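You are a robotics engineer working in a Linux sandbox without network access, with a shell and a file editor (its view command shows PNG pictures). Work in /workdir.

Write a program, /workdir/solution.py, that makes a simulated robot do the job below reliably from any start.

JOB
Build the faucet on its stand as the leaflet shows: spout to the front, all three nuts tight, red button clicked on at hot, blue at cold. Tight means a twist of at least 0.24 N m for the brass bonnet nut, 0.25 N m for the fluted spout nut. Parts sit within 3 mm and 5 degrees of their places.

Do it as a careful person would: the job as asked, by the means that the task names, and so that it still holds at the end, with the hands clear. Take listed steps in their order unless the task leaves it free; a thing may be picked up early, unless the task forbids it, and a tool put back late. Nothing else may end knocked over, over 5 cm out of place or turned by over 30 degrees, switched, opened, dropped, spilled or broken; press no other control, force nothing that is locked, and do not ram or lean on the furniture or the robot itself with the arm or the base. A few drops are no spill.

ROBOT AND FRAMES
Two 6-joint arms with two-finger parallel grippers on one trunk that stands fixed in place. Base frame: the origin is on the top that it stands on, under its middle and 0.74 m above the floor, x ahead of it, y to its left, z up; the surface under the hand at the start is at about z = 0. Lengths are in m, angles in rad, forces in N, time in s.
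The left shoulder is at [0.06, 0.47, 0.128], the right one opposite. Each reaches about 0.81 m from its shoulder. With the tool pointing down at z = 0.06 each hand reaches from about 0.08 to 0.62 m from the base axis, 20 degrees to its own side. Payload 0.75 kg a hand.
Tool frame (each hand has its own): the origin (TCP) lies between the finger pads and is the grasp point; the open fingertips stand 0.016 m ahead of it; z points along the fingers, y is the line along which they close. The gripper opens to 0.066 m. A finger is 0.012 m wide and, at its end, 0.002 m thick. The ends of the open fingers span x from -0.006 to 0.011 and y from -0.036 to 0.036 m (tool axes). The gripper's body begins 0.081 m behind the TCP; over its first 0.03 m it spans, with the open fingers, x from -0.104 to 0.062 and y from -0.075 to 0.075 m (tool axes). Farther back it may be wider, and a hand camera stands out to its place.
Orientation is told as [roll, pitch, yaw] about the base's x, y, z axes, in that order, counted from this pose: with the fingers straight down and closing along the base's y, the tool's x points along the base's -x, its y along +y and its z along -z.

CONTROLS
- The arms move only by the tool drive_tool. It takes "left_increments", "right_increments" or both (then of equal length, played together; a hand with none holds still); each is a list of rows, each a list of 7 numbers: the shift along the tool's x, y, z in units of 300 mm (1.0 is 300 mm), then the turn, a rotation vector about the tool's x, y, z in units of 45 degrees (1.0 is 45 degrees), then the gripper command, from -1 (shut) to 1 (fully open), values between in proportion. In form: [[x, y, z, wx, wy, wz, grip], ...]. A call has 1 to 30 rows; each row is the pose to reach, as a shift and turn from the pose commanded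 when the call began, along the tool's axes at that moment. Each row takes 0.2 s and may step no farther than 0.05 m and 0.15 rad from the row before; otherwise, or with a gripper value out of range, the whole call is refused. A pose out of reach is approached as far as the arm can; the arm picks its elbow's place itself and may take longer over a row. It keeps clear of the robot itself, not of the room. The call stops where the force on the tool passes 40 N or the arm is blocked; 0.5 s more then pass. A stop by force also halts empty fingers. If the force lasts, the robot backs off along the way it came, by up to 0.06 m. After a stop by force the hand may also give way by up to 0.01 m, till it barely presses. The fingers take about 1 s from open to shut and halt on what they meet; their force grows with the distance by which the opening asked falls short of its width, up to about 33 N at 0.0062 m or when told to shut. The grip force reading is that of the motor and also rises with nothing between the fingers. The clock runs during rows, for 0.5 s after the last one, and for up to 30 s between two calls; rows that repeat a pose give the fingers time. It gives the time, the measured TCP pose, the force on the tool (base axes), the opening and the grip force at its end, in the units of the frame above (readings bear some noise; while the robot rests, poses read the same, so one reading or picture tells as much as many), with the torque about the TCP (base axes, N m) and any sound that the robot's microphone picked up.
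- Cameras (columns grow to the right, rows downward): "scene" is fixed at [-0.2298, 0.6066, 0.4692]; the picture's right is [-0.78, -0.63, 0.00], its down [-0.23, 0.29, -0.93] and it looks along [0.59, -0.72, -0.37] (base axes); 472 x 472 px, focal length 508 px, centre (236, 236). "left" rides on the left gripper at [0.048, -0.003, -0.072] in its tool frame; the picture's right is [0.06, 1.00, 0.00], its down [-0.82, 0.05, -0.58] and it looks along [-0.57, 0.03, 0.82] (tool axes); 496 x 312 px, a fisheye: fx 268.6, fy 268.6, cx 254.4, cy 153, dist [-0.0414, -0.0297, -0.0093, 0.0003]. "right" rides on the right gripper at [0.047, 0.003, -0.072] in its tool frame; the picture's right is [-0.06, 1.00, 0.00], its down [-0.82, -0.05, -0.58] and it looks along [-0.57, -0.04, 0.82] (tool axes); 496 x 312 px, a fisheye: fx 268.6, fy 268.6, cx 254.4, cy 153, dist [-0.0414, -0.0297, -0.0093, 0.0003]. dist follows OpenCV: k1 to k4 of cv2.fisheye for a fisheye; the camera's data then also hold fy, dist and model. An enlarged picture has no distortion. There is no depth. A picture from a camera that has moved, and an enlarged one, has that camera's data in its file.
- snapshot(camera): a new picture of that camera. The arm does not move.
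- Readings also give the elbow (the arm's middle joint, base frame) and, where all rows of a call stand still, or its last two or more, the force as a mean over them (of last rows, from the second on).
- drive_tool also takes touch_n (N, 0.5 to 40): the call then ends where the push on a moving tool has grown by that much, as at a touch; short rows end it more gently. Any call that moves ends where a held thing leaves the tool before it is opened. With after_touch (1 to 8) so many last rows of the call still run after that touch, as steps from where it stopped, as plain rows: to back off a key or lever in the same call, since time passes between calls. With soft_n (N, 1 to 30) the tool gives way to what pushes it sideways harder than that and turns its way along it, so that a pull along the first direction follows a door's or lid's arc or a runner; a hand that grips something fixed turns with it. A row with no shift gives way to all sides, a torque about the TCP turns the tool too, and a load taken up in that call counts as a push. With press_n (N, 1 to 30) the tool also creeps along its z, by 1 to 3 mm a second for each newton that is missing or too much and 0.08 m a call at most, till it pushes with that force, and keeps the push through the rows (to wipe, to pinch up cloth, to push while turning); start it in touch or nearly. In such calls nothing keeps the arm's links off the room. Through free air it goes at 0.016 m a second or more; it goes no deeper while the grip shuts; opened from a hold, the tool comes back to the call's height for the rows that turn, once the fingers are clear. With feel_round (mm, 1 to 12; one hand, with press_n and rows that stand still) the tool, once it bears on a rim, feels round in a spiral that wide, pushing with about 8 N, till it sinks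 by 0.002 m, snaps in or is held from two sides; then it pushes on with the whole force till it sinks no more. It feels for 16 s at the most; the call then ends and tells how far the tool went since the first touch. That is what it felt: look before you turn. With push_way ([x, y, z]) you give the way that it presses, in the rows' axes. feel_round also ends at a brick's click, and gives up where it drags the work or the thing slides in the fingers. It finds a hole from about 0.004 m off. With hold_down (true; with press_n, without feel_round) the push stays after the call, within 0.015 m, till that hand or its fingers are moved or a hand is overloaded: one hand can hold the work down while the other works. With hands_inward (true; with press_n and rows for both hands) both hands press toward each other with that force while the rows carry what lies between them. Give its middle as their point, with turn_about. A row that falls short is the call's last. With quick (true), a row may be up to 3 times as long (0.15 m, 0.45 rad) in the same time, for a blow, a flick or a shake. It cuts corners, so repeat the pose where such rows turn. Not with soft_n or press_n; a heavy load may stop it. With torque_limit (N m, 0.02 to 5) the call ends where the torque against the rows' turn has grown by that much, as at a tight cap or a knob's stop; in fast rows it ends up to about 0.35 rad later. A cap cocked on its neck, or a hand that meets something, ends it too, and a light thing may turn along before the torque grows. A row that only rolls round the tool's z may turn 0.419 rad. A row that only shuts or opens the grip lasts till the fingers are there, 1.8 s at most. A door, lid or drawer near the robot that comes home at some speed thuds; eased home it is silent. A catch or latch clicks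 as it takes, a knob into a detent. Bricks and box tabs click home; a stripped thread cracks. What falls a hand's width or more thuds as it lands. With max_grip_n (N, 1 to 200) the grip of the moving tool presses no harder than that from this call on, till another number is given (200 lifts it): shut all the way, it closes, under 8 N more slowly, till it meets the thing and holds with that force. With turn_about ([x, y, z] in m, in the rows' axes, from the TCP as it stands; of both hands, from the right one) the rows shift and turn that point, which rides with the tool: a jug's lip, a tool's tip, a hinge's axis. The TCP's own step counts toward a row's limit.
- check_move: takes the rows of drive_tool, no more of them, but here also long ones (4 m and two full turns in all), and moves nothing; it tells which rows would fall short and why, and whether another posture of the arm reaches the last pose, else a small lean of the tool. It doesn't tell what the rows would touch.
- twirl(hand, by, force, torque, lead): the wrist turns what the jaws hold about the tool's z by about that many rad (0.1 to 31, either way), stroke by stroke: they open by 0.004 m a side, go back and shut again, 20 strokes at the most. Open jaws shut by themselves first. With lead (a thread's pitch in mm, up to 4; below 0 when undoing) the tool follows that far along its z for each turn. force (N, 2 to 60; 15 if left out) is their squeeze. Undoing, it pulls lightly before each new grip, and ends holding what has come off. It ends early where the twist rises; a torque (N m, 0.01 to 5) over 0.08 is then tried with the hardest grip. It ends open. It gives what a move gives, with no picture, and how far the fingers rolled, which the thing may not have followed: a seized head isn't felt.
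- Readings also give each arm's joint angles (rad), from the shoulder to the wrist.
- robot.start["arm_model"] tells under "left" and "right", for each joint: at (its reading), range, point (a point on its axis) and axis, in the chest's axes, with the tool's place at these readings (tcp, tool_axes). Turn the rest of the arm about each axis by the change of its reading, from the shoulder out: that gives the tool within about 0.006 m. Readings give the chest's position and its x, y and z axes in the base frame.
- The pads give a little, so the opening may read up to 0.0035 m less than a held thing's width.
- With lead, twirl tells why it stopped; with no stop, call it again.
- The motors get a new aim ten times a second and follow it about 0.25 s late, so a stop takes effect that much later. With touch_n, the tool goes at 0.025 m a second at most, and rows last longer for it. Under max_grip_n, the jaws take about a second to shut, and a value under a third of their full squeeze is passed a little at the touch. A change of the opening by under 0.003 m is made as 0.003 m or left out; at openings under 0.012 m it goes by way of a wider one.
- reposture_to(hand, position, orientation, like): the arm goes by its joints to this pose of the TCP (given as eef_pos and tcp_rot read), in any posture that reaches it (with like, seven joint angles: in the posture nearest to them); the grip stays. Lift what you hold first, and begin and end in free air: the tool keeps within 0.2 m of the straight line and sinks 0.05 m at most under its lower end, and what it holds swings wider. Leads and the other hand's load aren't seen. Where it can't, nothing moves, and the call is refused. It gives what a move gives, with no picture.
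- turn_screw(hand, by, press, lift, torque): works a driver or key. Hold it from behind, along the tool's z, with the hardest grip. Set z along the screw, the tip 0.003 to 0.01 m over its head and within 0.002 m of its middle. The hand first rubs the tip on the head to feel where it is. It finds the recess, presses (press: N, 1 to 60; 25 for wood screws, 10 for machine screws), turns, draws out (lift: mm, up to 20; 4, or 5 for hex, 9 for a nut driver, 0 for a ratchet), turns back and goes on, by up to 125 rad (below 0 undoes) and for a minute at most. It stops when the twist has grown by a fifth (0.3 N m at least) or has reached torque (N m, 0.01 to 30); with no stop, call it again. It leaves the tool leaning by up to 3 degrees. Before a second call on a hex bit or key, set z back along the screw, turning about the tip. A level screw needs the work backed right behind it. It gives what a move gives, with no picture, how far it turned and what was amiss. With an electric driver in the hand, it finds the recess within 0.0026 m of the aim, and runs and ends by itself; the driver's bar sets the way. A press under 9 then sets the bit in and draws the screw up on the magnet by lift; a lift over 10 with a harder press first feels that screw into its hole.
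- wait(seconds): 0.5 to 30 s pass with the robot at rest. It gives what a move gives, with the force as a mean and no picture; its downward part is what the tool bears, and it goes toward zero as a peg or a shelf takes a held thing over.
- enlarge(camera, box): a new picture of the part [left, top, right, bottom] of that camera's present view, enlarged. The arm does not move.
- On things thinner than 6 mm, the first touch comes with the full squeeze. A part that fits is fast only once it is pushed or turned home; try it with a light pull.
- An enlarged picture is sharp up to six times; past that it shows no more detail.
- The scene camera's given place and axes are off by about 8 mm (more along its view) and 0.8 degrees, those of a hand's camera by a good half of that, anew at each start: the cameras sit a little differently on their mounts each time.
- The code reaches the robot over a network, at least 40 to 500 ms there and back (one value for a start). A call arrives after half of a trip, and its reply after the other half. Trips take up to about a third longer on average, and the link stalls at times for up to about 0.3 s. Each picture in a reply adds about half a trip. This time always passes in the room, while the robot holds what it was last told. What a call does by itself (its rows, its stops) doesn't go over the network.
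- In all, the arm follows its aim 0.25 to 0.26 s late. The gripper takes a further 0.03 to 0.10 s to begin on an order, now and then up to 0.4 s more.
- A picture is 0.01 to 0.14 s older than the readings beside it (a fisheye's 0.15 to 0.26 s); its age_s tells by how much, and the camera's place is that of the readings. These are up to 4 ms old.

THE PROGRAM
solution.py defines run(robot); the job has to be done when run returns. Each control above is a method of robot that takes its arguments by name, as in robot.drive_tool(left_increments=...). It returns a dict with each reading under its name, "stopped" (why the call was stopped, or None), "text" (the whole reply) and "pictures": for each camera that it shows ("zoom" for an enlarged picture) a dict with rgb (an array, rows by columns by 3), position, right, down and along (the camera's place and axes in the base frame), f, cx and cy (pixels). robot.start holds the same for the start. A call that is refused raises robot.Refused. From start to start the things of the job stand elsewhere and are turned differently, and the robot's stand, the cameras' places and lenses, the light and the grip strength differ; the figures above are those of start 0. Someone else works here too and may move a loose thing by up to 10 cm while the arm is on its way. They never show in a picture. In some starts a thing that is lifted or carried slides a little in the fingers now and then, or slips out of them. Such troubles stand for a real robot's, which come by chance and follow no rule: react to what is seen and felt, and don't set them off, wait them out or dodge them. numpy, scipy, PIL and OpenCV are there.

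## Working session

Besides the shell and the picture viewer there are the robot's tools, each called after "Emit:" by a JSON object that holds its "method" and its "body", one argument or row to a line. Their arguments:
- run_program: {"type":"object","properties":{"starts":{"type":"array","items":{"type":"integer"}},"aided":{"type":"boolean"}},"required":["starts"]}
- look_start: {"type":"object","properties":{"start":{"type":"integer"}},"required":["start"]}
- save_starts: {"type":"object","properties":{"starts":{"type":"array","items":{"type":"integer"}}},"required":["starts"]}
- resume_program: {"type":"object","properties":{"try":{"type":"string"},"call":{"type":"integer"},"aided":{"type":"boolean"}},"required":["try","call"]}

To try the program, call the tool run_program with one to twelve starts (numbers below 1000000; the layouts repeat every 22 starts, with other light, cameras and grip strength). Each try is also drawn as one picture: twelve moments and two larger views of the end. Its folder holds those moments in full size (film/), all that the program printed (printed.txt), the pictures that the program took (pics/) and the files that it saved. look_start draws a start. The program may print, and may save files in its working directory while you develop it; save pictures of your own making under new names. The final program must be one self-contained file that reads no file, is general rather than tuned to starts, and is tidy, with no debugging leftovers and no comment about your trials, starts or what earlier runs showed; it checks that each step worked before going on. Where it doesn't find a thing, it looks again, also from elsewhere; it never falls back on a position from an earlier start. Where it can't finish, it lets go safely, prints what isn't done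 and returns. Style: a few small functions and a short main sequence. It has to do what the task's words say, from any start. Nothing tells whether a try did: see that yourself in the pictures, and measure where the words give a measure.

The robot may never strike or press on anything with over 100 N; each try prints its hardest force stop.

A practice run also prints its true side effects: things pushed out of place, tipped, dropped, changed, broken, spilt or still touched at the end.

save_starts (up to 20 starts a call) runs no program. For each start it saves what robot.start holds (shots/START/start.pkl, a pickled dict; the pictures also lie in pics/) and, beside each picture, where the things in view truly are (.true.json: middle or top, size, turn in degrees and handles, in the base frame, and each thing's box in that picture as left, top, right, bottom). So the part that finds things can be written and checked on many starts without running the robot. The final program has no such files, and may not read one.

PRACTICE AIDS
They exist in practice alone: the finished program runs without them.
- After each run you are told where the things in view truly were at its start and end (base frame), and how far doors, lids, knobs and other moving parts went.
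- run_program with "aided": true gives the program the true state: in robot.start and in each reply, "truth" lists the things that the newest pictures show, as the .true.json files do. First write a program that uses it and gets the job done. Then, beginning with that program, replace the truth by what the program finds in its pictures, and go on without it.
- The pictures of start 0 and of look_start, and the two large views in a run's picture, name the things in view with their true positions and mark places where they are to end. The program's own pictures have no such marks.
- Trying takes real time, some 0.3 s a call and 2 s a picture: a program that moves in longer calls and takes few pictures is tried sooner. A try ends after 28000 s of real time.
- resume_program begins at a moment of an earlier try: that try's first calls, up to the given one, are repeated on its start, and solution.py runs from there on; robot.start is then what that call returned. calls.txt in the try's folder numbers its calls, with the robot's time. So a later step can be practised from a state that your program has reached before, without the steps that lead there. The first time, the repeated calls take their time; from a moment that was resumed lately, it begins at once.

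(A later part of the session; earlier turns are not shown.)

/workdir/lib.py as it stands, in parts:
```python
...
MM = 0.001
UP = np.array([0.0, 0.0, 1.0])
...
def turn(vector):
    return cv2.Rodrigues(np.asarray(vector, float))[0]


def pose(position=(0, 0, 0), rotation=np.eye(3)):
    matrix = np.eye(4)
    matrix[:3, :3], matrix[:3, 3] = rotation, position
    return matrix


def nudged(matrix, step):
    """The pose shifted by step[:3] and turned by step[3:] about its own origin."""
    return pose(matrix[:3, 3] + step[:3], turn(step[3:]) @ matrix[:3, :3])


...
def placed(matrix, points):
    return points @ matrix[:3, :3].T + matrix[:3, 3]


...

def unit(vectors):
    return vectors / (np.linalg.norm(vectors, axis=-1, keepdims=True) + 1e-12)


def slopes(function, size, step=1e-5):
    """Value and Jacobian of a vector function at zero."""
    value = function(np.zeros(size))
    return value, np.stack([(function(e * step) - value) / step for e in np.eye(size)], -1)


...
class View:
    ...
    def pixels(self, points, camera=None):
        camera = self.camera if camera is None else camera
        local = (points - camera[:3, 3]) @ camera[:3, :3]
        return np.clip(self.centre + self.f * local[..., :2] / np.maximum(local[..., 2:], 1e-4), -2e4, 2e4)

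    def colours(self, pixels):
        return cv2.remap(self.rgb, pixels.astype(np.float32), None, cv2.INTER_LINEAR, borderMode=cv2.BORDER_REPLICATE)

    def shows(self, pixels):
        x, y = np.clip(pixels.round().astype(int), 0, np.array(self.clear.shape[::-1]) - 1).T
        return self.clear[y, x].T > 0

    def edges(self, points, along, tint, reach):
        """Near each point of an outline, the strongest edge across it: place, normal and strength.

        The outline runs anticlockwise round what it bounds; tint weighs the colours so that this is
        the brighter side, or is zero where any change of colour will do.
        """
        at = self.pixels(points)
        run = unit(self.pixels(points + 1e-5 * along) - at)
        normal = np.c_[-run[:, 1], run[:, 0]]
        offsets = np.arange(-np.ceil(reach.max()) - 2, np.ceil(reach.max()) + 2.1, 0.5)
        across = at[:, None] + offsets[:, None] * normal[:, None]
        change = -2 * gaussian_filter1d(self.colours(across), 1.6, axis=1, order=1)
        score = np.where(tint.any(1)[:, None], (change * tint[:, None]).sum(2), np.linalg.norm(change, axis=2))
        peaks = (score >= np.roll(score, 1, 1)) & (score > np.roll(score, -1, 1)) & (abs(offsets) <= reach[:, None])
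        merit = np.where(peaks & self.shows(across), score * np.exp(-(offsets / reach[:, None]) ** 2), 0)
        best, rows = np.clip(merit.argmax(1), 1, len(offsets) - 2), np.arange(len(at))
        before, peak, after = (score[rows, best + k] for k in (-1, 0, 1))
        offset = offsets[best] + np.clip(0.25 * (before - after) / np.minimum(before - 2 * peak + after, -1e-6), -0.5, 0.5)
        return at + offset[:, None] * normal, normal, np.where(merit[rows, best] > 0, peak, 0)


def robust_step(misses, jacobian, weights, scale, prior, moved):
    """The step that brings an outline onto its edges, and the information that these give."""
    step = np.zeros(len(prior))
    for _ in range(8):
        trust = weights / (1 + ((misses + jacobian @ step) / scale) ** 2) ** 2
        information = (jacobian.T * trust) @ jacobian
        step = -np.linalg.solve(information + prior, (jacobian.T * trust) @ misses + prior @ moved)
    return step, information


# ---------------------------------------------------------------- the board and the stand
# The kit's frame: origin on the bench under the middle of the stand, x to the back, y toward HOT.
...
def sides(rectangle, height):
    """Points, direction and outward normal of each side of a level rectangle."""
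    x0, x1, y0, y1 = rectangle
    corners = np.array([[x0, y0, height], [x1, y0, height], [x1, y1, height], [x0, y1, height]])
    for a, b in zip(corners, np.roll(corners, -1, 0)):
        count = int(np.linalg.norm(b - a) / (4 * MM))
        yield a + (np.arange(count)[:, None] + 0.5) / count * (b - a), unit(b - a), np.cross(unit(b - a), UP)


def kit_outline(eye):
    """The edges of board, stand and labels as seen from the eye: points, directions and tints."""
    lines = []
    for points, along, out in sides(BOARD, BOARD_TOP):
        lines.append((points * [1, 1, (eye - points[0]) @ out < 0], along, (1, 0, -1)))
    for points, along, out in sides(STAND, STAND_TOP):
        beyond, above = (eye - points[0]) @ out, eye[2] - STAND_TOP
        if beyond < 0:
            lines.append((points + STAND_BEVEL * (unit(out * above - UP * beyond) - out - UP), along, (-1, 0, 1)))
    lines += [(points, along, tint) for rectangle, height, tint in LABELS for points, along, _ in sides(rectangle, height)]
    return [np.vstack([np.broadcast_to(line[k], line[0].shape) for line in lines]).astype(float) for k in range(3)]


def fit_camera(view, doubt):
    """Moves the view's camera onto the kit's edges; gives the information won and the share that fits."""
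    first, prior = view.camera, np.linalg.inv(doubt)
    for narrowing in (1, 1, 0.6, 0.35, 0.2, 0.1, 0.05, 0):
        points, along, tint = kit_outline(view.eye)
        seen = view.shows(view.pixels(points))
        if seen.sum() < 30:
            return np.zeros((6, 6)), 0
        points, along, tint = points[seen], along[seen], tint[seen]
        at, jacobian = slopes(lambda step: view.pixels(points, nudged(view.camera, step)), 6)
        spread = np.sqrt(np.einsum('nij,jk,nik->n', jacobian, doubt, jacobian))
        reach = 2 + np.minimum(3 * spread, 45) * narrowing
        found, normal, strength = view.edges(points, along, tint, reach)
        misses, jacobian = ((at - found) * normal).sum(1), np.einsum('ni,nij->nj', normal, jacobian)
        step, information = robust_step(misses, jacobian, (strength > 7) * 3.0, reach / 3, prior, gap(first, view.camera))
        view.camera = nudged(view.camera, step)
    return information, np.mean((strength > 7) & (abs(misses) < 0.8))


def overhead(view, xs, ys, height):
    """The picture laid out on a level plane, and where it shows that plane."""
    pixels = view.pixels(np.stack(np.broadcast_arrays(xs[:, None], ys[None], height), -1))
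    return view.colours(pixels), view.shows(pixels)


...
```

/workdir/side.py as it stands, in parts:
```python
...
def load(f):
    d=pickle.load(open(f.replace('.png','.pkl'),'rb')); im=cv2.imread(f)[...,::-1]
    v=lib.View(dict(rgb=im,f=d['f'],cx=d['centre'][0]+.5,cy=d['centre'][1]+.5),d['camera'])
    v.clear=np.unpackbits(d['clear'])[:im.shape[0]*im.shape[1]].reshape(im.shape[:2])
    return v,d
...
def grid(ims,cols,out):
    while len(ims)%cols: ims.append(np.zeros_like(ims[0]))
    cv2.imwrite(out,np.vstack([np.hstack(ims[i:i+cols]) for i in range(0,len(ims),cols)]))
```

View /workdir/v/a.png

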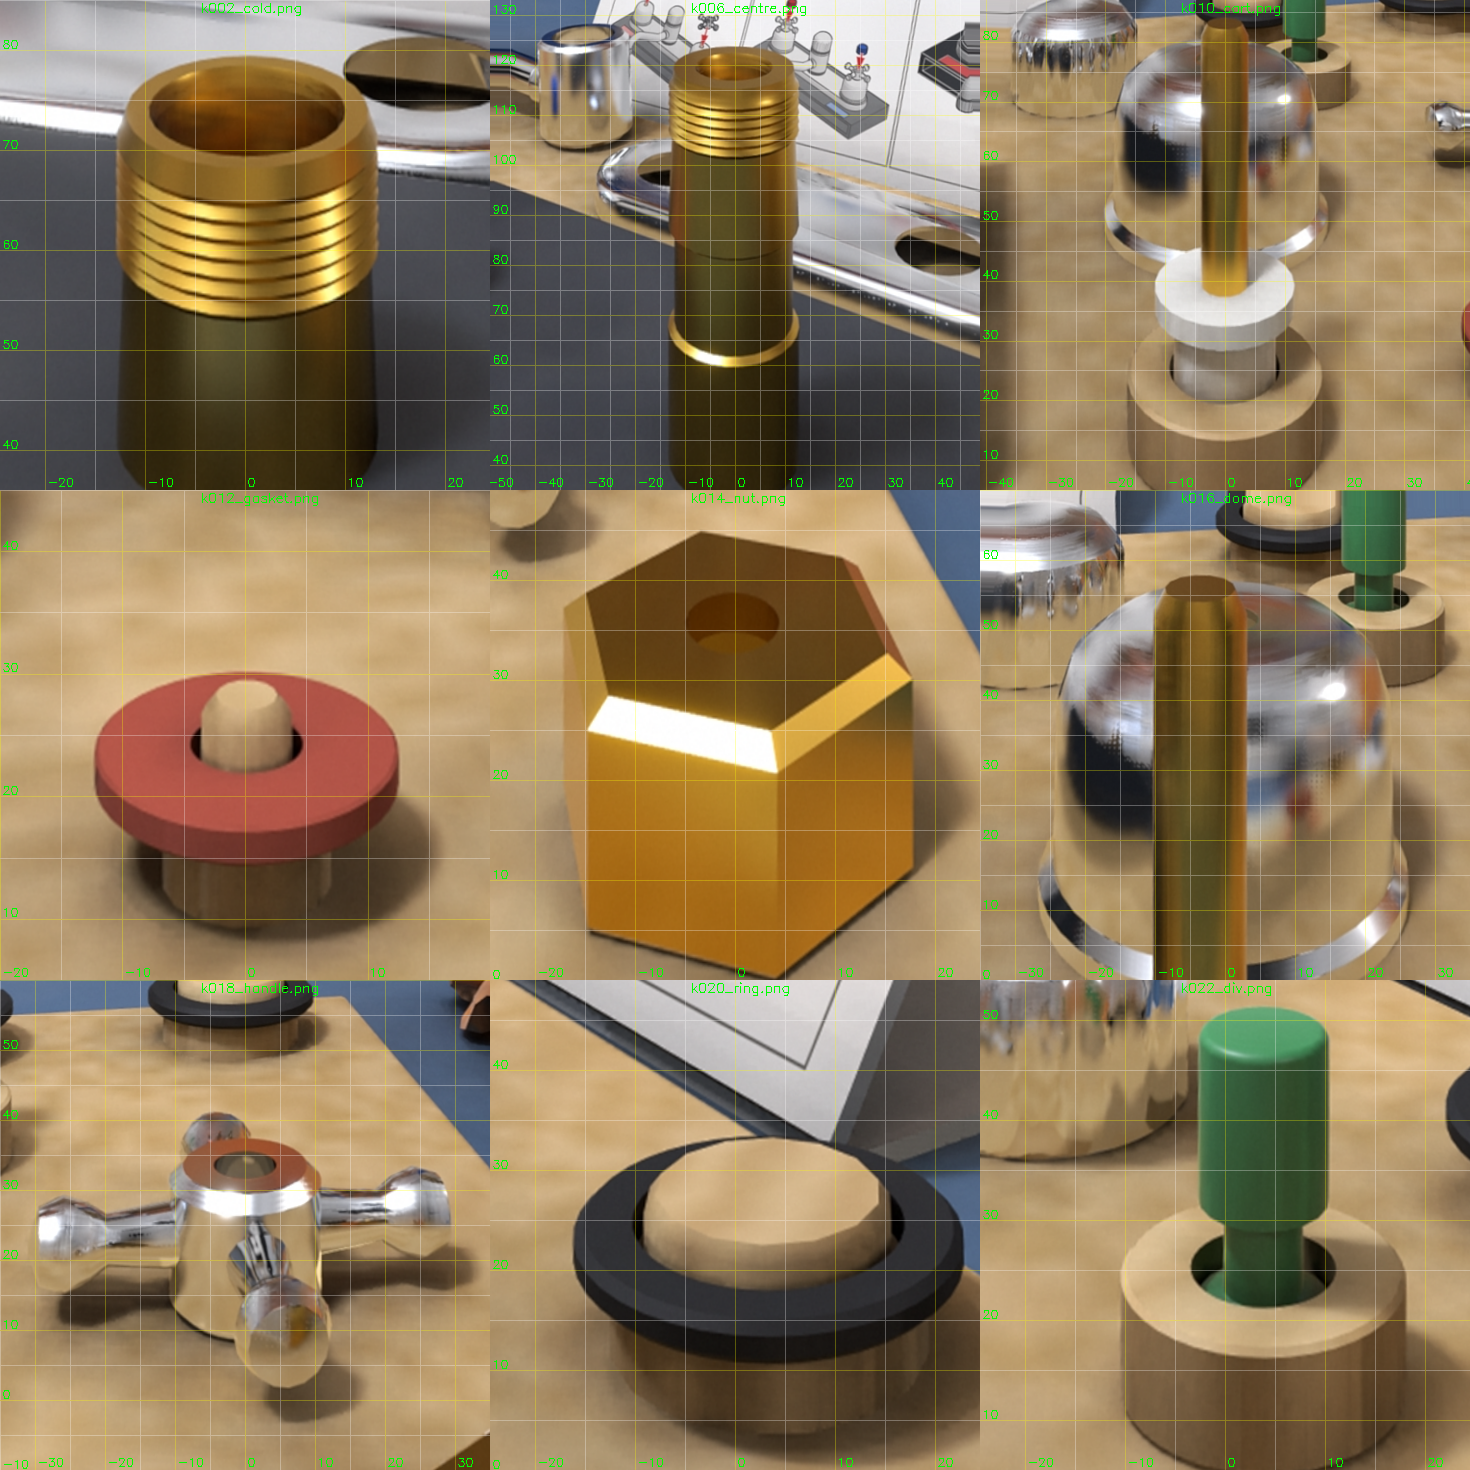

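View /workdir/v/b.png

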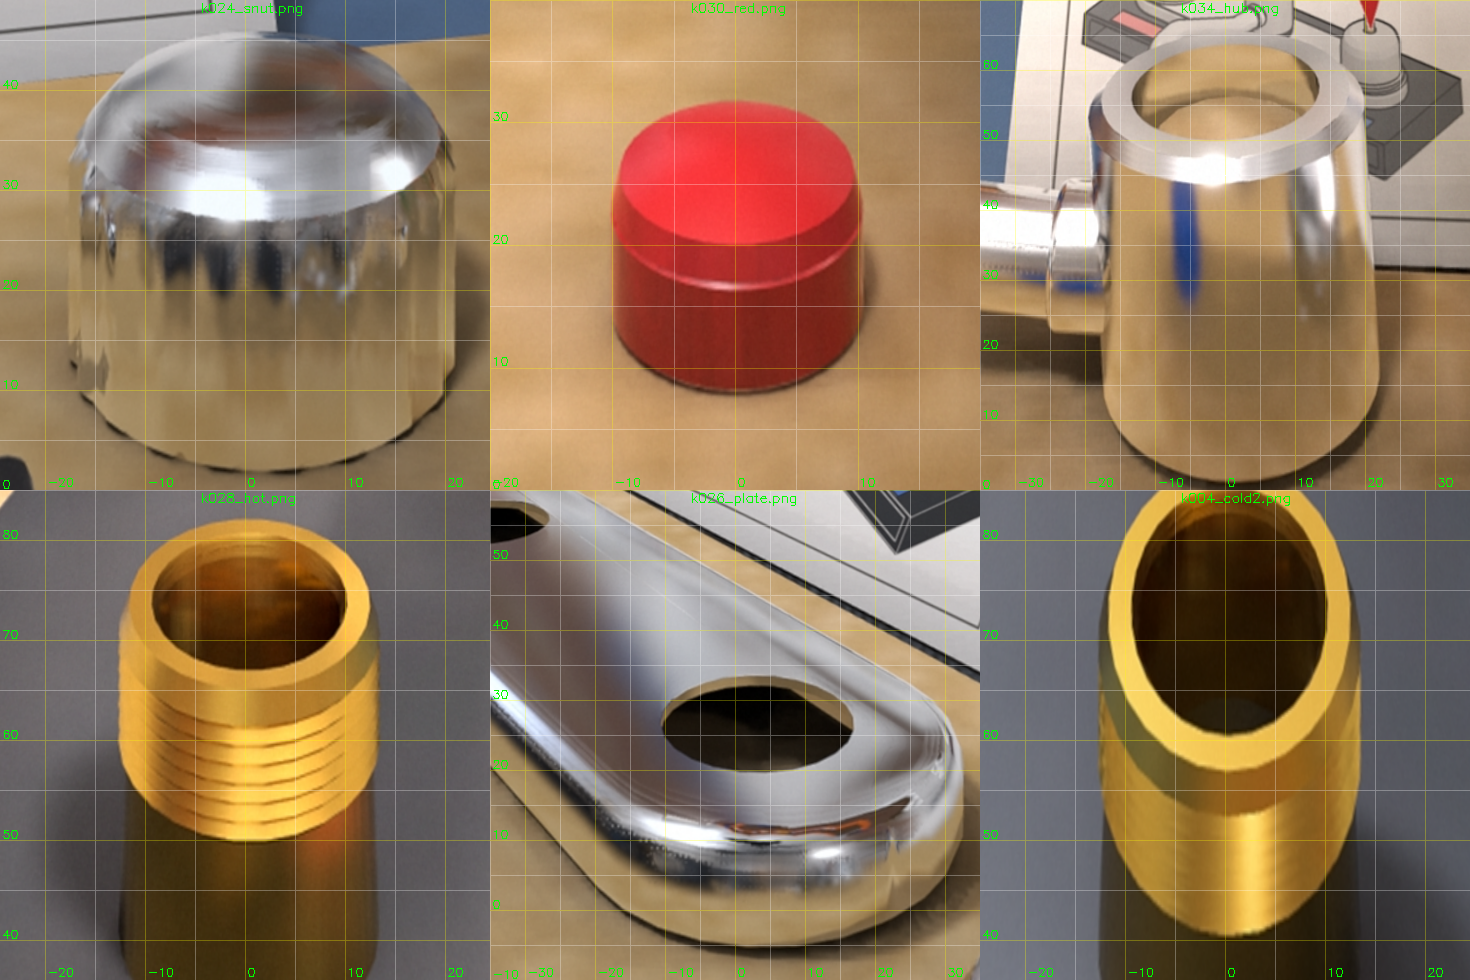

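```bash
cd /workdir; python3 - <<'EOF'
from side import *
from lib import *
ims=[]
for run in ('008_start19','008_start9'):
  for k in ('009','011','020','022'):
    v,d=load(f'runs/{run}/k{k}_fing.png')
    cam=nudged(d['mount'],d['errors'][8:14]); v.camera=cam
    print(run,k,d['width'],d['errors'][8:14]*1000, d['mount'][:3,3]*1000)
    for sg in (1,-1):
        # inner face plane
        x=np.linspace(20,-20,320); z=np.linspace(25,-35,480)
        pts=np.stack(np.broadcast_arrays(x[None,:]*1e-3,sg*d['width']/2,z[:,None]*1e-3),-1)
        im=np.ascontiguousarray((255*(v.colours(v.pixels(pts))/255)**0.5).astype(np.uint8)[...,::-1]); g=im.copy()
        for t in range(-40,40,5):
            c=(0,255,255) if t%10==0 else (255,255,255)
            cv2.line(g,(int((20-t)*8),0),(int((20-t)*8),480),c,1); cv2.line(g,(0,int((25-t)*8)),(320,int((25-t)*8)),c,1)
        im=cv2.addWeighted(im,.7,g,.3,0)
        if k in('009','020'): ims.append(im)
grid(ims,4,'v/a.png')
EOF
```

```text
008_start19 009 0.0661 [ 3.44300221 -2.40253633 -0.03273908 -2.98967356  0.41356943  0.40627013] [ 48.38334214   2.28453045 -71.43658215]
008_start19 011 0.0199 [ 3.44300221 -2.40253633 -0.03273908 -2.98967356  0.41356943  0.40627013] [ 48.38334214   2.28453045 -71.43658215]
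008_start19 020 0.0661 [ 0.48117552 -2.33685501  0.1324936   5.19467626  2.49618448 -0.39440351] [ 47.70075767  -3.3971857  -70.9763317 ]
008_start19 022 0.0199 [ 0.48117552 -2.33685501  0.1324936   5.19467626  2.49618448 -0.39440351] [ 47.70075767  -3.3971857  -70.9763317 ]
008_start9 009 0.0661 [ 3.86773090e-01  4.01638131e+00 -2.44078745e-05  5.31928451e+00
 -1.61440713e+00  7.47788641e-02] [ 47.46353321   4.02797985 -71.36362436]
008_start9 011 0.0199 [ 3.86773090e-01  4.01638131e+00 -2.44078745e-05  5.31928451e+00
 -1.61440713e+00  7.47788641e-02] [ 47.46353321   4.02797985 -71.36362436]
008_start9 020 0.0661 [-0.13057111 -2.81855215 -1.68042812  7.61281375  0.21571727 -0.88057876] [ 47.75563858  -1.90858392 -70.72561218]
008_start9 022 0.0199 [-0.13057111 -2.81855215 -1.68042812  7.61281375  0.21571727 -0.88057876] [ 47.75563858  -1.90858392 -70.72561218]
```

View /workdir/v/a.png

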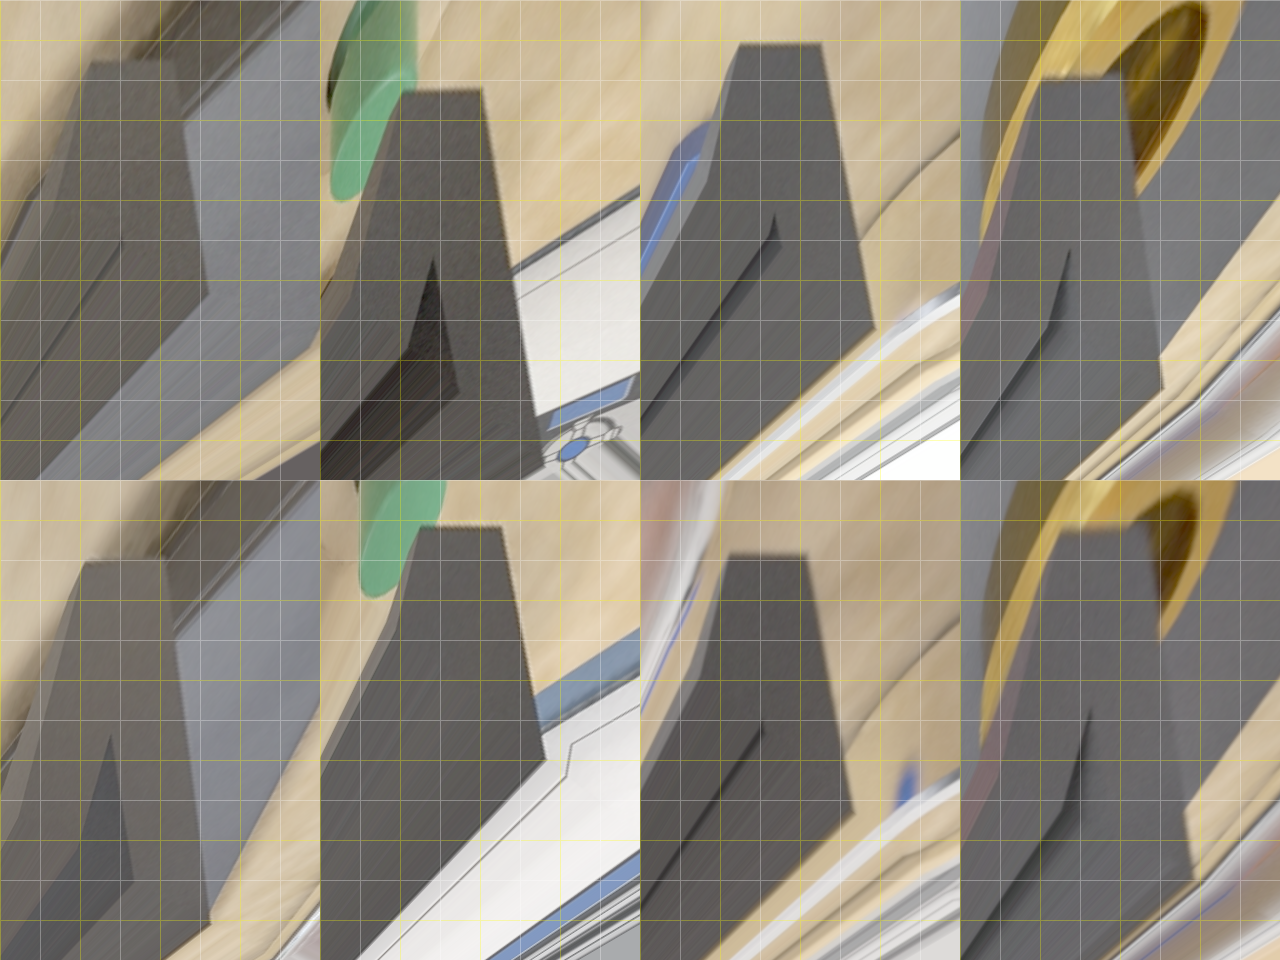

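```bash
cd /workdir; python3 - <<'EOF'
import re
s=open('src/a_geometry.py').read()
head=s[:s.index("def robust_step")]
head=head.replace('''def unit(vectors):''','''def invert(matrix):
    return pose(-matrix[:3, 3] @ matrix[:3, :3], matrix[:3, :3].T)


def spread(*deviations):
    """A covariance from standard deviations."""
    return np.diag(np.hstack(deviations) ** 2.0)


def unit(vectors):''')
head=head.replace('''    def edges(self, points, along, tint, reach):
        """Near each point of an outline, the strongest edge across it: place, normal and strength.

        The outline runs anticlockwise round what it bounds; tint weighs the colours so that this is
        the brighter side, or is zero where any change of colour will do.
        """
        at = self.pixels(points)
        run = unit(self.pixels(points + 1e-5 * along) - at)
        normal = np.c_[-run[:, 1], run[:, 0]]
        offsets''','''    def trace(self, points, along, camera=None):
        """An outline's pixels and its normals there."""
        at = self.pixels(points, camera)
        run = unit(self.pixels(points + 1e-5 * along, camera) - at)
        return at, run[..., ::-1] * [-1, 1]

    def edges(self, at, normal, tint, reach):
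        """How far along each normal the strongest edge lies, and its strength.

        An outline runs anticlockwise round what it bounds; tint weighs the colours so that this is
        the brighter side, or is zero where any change of colour will do.
        """
        offsets''')
head=head.replace("return at + offset[:, None] * normal, normal, np.where(merit[rows, best] > 0, peak, 0)","return offset, np.where(merit[rows, best] > 0, peak, 0)")
fit='''def fit(view, outline, camera_at, doubt, step=None, farthest=45):
    """Lays an outline onto the view's edges.

    camera_at(step) is the camera's pose in the outline's frame, and doubt the covariance of step.
    Gives the step, the information that the edges hold about it, and the share of them that fit.
    """
    prior, step = np.linalg.inv(doubt), np.zeros(len(doubt)) if step is None else step
    for narrowing in (1, 1, 0.6, 0.35, 0.2, 0.1, 0.05, 0):
        camera = camera_at(step)
        lines = outline(camera[:3, 3])
        seen = view.shows(view.pixels(lines[0], camera))
        if seen.sum() < 15:
            return 0 * step, 0 * doubt, 0.0
        points, along, tint = (column[seen] for column in lines)
        at, normal = view.trace(points, along, camera)
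        _, jacobian = slopes(lambda more: (view.pixels(points, camera_at(step + more)) * normal).sum(1), len(step))
        reach = 2 + np.minimum(3 * np.sqrt(((jacobian @ doubt) * jacobian).sum(1)), farthest) * narrowing
        offset, strength = view.edges(at, normal, tint, reach)
        more = 0 * step
        for _ in range(8):
            trust = 3 * (strength > 7) / (1 + (3 * (jacobian @ more - offset) / reach) ** 2) ** 2
            information = (jacobian.T * trust) @ jacobian
            more = np.linalg.solve(information + prior, (jacobian.T * trust) @ offset - prior @ step)
        step = step + more
    return step, information, np.mean((strength > 7) & (abs(offset) < 0.8))


def segments(corners, spacing):
    """Points and direction along each stretch of a broken line."""
    for a, b in zip(corners, corners[1:]):
        count = int(np.linalg.norm(b - a) / spacing) + 1
        yield a + (np.arange(count)[:, None] + 0.5) / count * (b - a), unit(b - a)


def joined(lines):
    """Points, directions and tints of several lines as one outline."""
    return [np.vstack([np.broadcast_to(line[k], line[0].shape) for line in lines]).astype(float) for k in range(3)]


'''
kit=s[s.index("# ---------------------------------------------------------------- the board and the stand"):]
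kit=kit.replace('''    corners = np.array([[x0, y0, height], [x1, y0, height], [x1, y1, height], [x0, y1, height]])
    for a, b in zip(corners, np.roll(corners, -1, 0)):
        count = int(np.linalg.norm(b - a) / (4 * MM))
        yield a + (np.arange(count)[:, None] + 0.5) / count * (b - a), unit(b - a), np.cross(unit(b - a), UP)
''','''    corners = np.c_[[x0, x1, x1, x0, x0], [y0, y0, y1, y1, y0], [height] * 5]
    return [(points, along, np.cross(along, UP)) for points, along in segments(corners, 4 * MM)]
''')
kit=kit.replace("    return [np.vstack([np.broadcast_to(line[k], line[0].shape) for line in lines]).astype(float) for k in range(3)]","    return joined(lines)")
kit=kit[:kit.index("def fit_camera")]+kit[kit.index("def overhead"):]
open('src/a_geometry.py','w').write(head+fit+kit)
EOF
cat > src/b_shapes.py <<'EOF'


# ---------------------------------------------------------------- the parts' shapes

class Solid:
    """A solid of revolution. Its profile (r, z in mm) runs outward, up, and back in; frame places its axis."""

    def __init__(self, *profile, frame=np.eye(4), plain=()):
        self.profile, self.frame, self.plain = np.array(profile) * MM, frame, plain
        run = unit(np.roll(self.profile, -1, 0) - self.profile)
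        self.normals = run[:, ::-1] * [1, -1]
        self.sharp = (run * np.roll(run, 1, 0)).sum(1) < 0.82
        self.section = np.zeros((400, 200), np.uint8)
        cv2.fillPoly(self.section, [(np.array(profile) * 4).round().astype(np.int32) + [0, 1]], 1)
        self.section[:, 1:] = cv2.erode(self.section, np.ones((3, 3), np.uint8))[:, 1:]

    def holds(self, points):
        x, y, z = np.moveaxis(placed(invert(self.frame), points) * (4 / MM), -1, 0)
        return self.section[np.clip(z + 1.5, 0, 399).astype(int), np.minimum(np.hypot(x, y) + 0.5, 199).astype(int)] > 0

    def lines(self, eye, spacing):
        """Its rims and flanks as seen from the eye."""
        eye = placed(invert(self.frame), eye)
        bearing, distance, lines = np.arctan2(eye[1], eye[0]), np.hypot(*eye[:2]), []
        for k, (r, z) in enumerate(self.profile):
            if r == 0 or k in self.plain:
                continue
            angles = np.linspace(0, 2 * np.pi, int(2 * np.pi * r / spacing), endpoint=False)
            out = np.c_[np.cos(angles), np.sin(angles), 0 * angles]
            before, after = (nr * (out @ eye - r) + nz * (eye[2] - z) > 0 for nr, nz in self.normals[[k - 1, k]])
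            out = out[(before != after) | (before & self.sharp[k])]
            lines.append((out * r + z * UP, np.cross(UP, out)))
            (nr, nz), (r1, z1) = self.normals[k], self.profile[(k + 1) % len(self.profile)]
            cosine = (r - nz * (eye[2] - z) / nr) / distance if nr > 0.05 else 1
            for angle in (bearing + sign * np.arccos(cosine) for sign in (1, -1) if abs(cosine) < 1):
                out = np.array([np.cos(angle), np.sin(angle), 0])
                lines += segments([out * r + z * UP, out * r1 + z1 * UP], spacing)
        return [(placed(self.frame, points), along @ self.frame[:3, :3].T, 0) for points, along in lines]


class Shape:
    """Solids and broken lines (mm), with the origin in the middle of the part's foot."""

    def __init__(self, *solids, wires=()):
        self.solids, self.wires = solids, [np.array(wire) * MM for wire in wires]

    def outline(self, eye, spacing=1.2 * MM):
        lines = [(points, along, 0) for wire in self.wires for points, along in segments(wire, spacing)]
        lines = joined(lines + [line for solid in self.solids for line in solid.lines(eye, spacing)])
        rays = lines[0][:, None] + unit(eye - lines[0])[:, None] * np.geomspace(0.7 * MM, 60 * MM, 24)[:, None]
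        hidden = np.any([solid.holds(rays).any(1) for solid in self.solids], 0)
        return [column[~hidden] for column in lines]


def hexagon(flats, height):
    angles = np.radians(np.arange(30, 391, 60))
    return np.c_[np.cos(angles), np.sin(angles), 0 * angles] * flats / np.sqrt(3) + height * UP


def arm_of_cross(k):
    frame = pose(11 * MM * UP, turn(k * np.pi / 2 * UP) @ turn([0, np.pi / 2, 0]))
    return Solid((0, 9), (4, 10), (3.5, 19), (6, 25), (6, 28), (3.5, 31), (0, 31), frame=frame)


SIDE_POST = Shape(Solid((0, 0), (13, 0), (13, 28.5), (12, 31.5), (9.7, 31.5), (9.7, 2), (0, 2)))
MIDDLE_POST = Shape(Solid((0, 0), (13, 0), (13, 74.5), (12, 77.5), (7.2, 77.5), (7.2, 52), (0, 52)))
CARTRIDGE = Shape(Solid((0, 0), (9, 0), (9, 23), (12, 23), (12, 27), (4, 27), (4, 67), (3, 70), (0, 70)))
GASKET = Shape(Solid((4.6, 0), (12.5, 0), (12.5, 3), (4.6, 3)))
BONNET = Shape(Solid((13, 0), (16, 0), (16, 20), (14.4, 22), (4.7, 22), (4.7, 18.5), (13, 18.5), plain=(0, 1, 2, 3)),
               wires=[hexagon(32, 0), hexagon(32, 20), hexagon(28.8, 22), *zip(hexagon(32, 0)[1:], hexagon(32, 20)[1:])])
DOME = Shape(Solid((22, 0), (25, 0), (25, 2), (23.3, 4), (23, 22), (22, 28), (19, 33), (13, 36.5), (5, 38), (5, 36.5), (21, 28)))
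HANDLE = Shape(Solid((4.3, 0), (10.5, 0), (10.5, 18), (8.8, 20), (4.3, 20)), *map(arm_of_cross, range(4)))
RING = Shape(Solid((13.5, 0), (19.5, 0), (19.5, 3.3), (18.8, 4), (13.5, 4)))
DIVERTER = Shape(Solid((0, 0), (6.5, 0), (6.5, 9), (4, 9), (4, 18), (6.5, 18), (6.5, 35), (5.5, 36), (0, 36)))
CAP = Shape(Solid((0, 0), (19, 0), (19, 22), (17.5, 24), (12, 27), (0, 28)))
BUTTON = Shape(Solid((0, 0), (10, 0), (10, 9.5), (10.4, 10), (9.6, 12.5), (0, 14)))
SPOUT = Shape(Solid((13.5, 0), (19.5, 0), (19.5, 42), (17.7, 44), (13.5, 44)))
EOF
git init -q . 2>/dev/null; git mv -k src/b_hand.py src/c_hand.py 2>/dev/null; [ -f src/b_hand.py ] && mv src/b_hand.py src/c_hand.py
printf 'runs\nshots\nv\n__pycache__\n*.pkl\nstart0\n' > .gitignore
cat src/[a-z]_*.py > lib.py
cat > ovl.py <<'EOF'
from side import *
from lib import *
def overlay(v, shape, place, up=1, outline=None):
    cam=invert(place)@v.camera
    pts=(outline or shape.outline)(cam[:3,3])[0]
    px=v.pixels(pts,cam); ok=v.shows(px)
    im=cv2.resize(np.ascontiguousarray(v.rgb.astype(np.uint8)[...,::-1]),None,fx=up,fy=up,interpolation=cv2.INTER_CUBIC)
    for p,o in zip(px,ok):
        cv2.circle(im,tuple(int(t) for t in np.round(((p+.5)*up-.5)*8)),8,(0,255,0) if o else (0,0,255),-1,cv2.LINE_AA,3)
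    return im
def fitpart(v,shape,place,sd=(1,1,.3,.01,.01,.01),far=12):
    doubt=spread(np.array(sd[:3])*MM,np.radians(sd[3:]))
    step,info,share=fit(v,shape.outline,lambda s: invert(nudged(place,s))@v.camera,doubt,farthest=far)
    return nudged(place,step),share
EOF
python3 - <<'EOF'
from ovl import *
import glob
F=lambda t: glob.glob('runs/009_start0/k???_%s.png'%t)[0]
ims=[]
for t,sh,P,yaw in [('cold',SIDE_POST,(0,-101.6,42.5),0),('cold2',SIDE_POST,(0,-101.6,42.5),0),('centre2',MIDDLE_POST,(0,0,42.5),0),('cart',CARTRIDGE,(-43,-195,12),0),('gasket',GASKET,(-43,-252,20),0),('nut',BONNET,(-37,-315,12),0),('dome',DOME,(27,-208,12),0),('handle',HANDLE,(40,-298,12),0),('ring',RING,(151,-245,20),0),
   ('div',DIVERTER,(95,-250,12),0),('snut',CAP,(110,-179,12),0),('red',BUTTON,(93,265,12),0),('hub',SPOUT,(151,173,12),0),('centre',MIDDLE_POST,(0,0,42.5),0),('hot',SIDE_POST,(0,101.6,42.5),0)]:
    v,d=load(F(t)); pl=pose(np.array(P)*MM)
    p2,share=fitpart(v,sh,pl,(1,1,.1,.01,.01,3) if t!='hub' else (1,1,.3,3,.01,.01))
    print(t,(p2[:3,3]*1000).round(2),round(share,2))
    ims.append(overlay(v,sh,p2)[::-1,::-1])
grid(ims[:9],3,'v/a.png'); grid(ims[9:],3,'v/b.png')
EOF
```

```text
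cold [-2.0000e-02 -1.0175e+02  4.2730e+01] 0.63
cold2 [   0.36 -101.8    42.67] 0.74
centre2 [ 0.12 -0.12 42.07] 0.55
cart [ -44.58 -195.23   11.88] 0.38
gasket [ -44.72 -252.49   20.09] 0.47
nut [ -37.63 -315.39   12.02] 0.14
dome [  26.6  -208.03   11.97] 0.1
handle [  40.13 -298.87   11.98] 0.32
ring [ 150.97 -245.72   20.2 ] 0.3
div [  97.18 -248.97   12.08] 0.33
snut [ 112.44 -180.09   11.93] 0.26
red [ 92.11 265.08  12.13] 0.52
hub [146.91 170.35  13.28] 0.55
centre [ 0.17  0.53 42.19] 0.59
hot [ -0.29 101.23  42.62] 0.65
```

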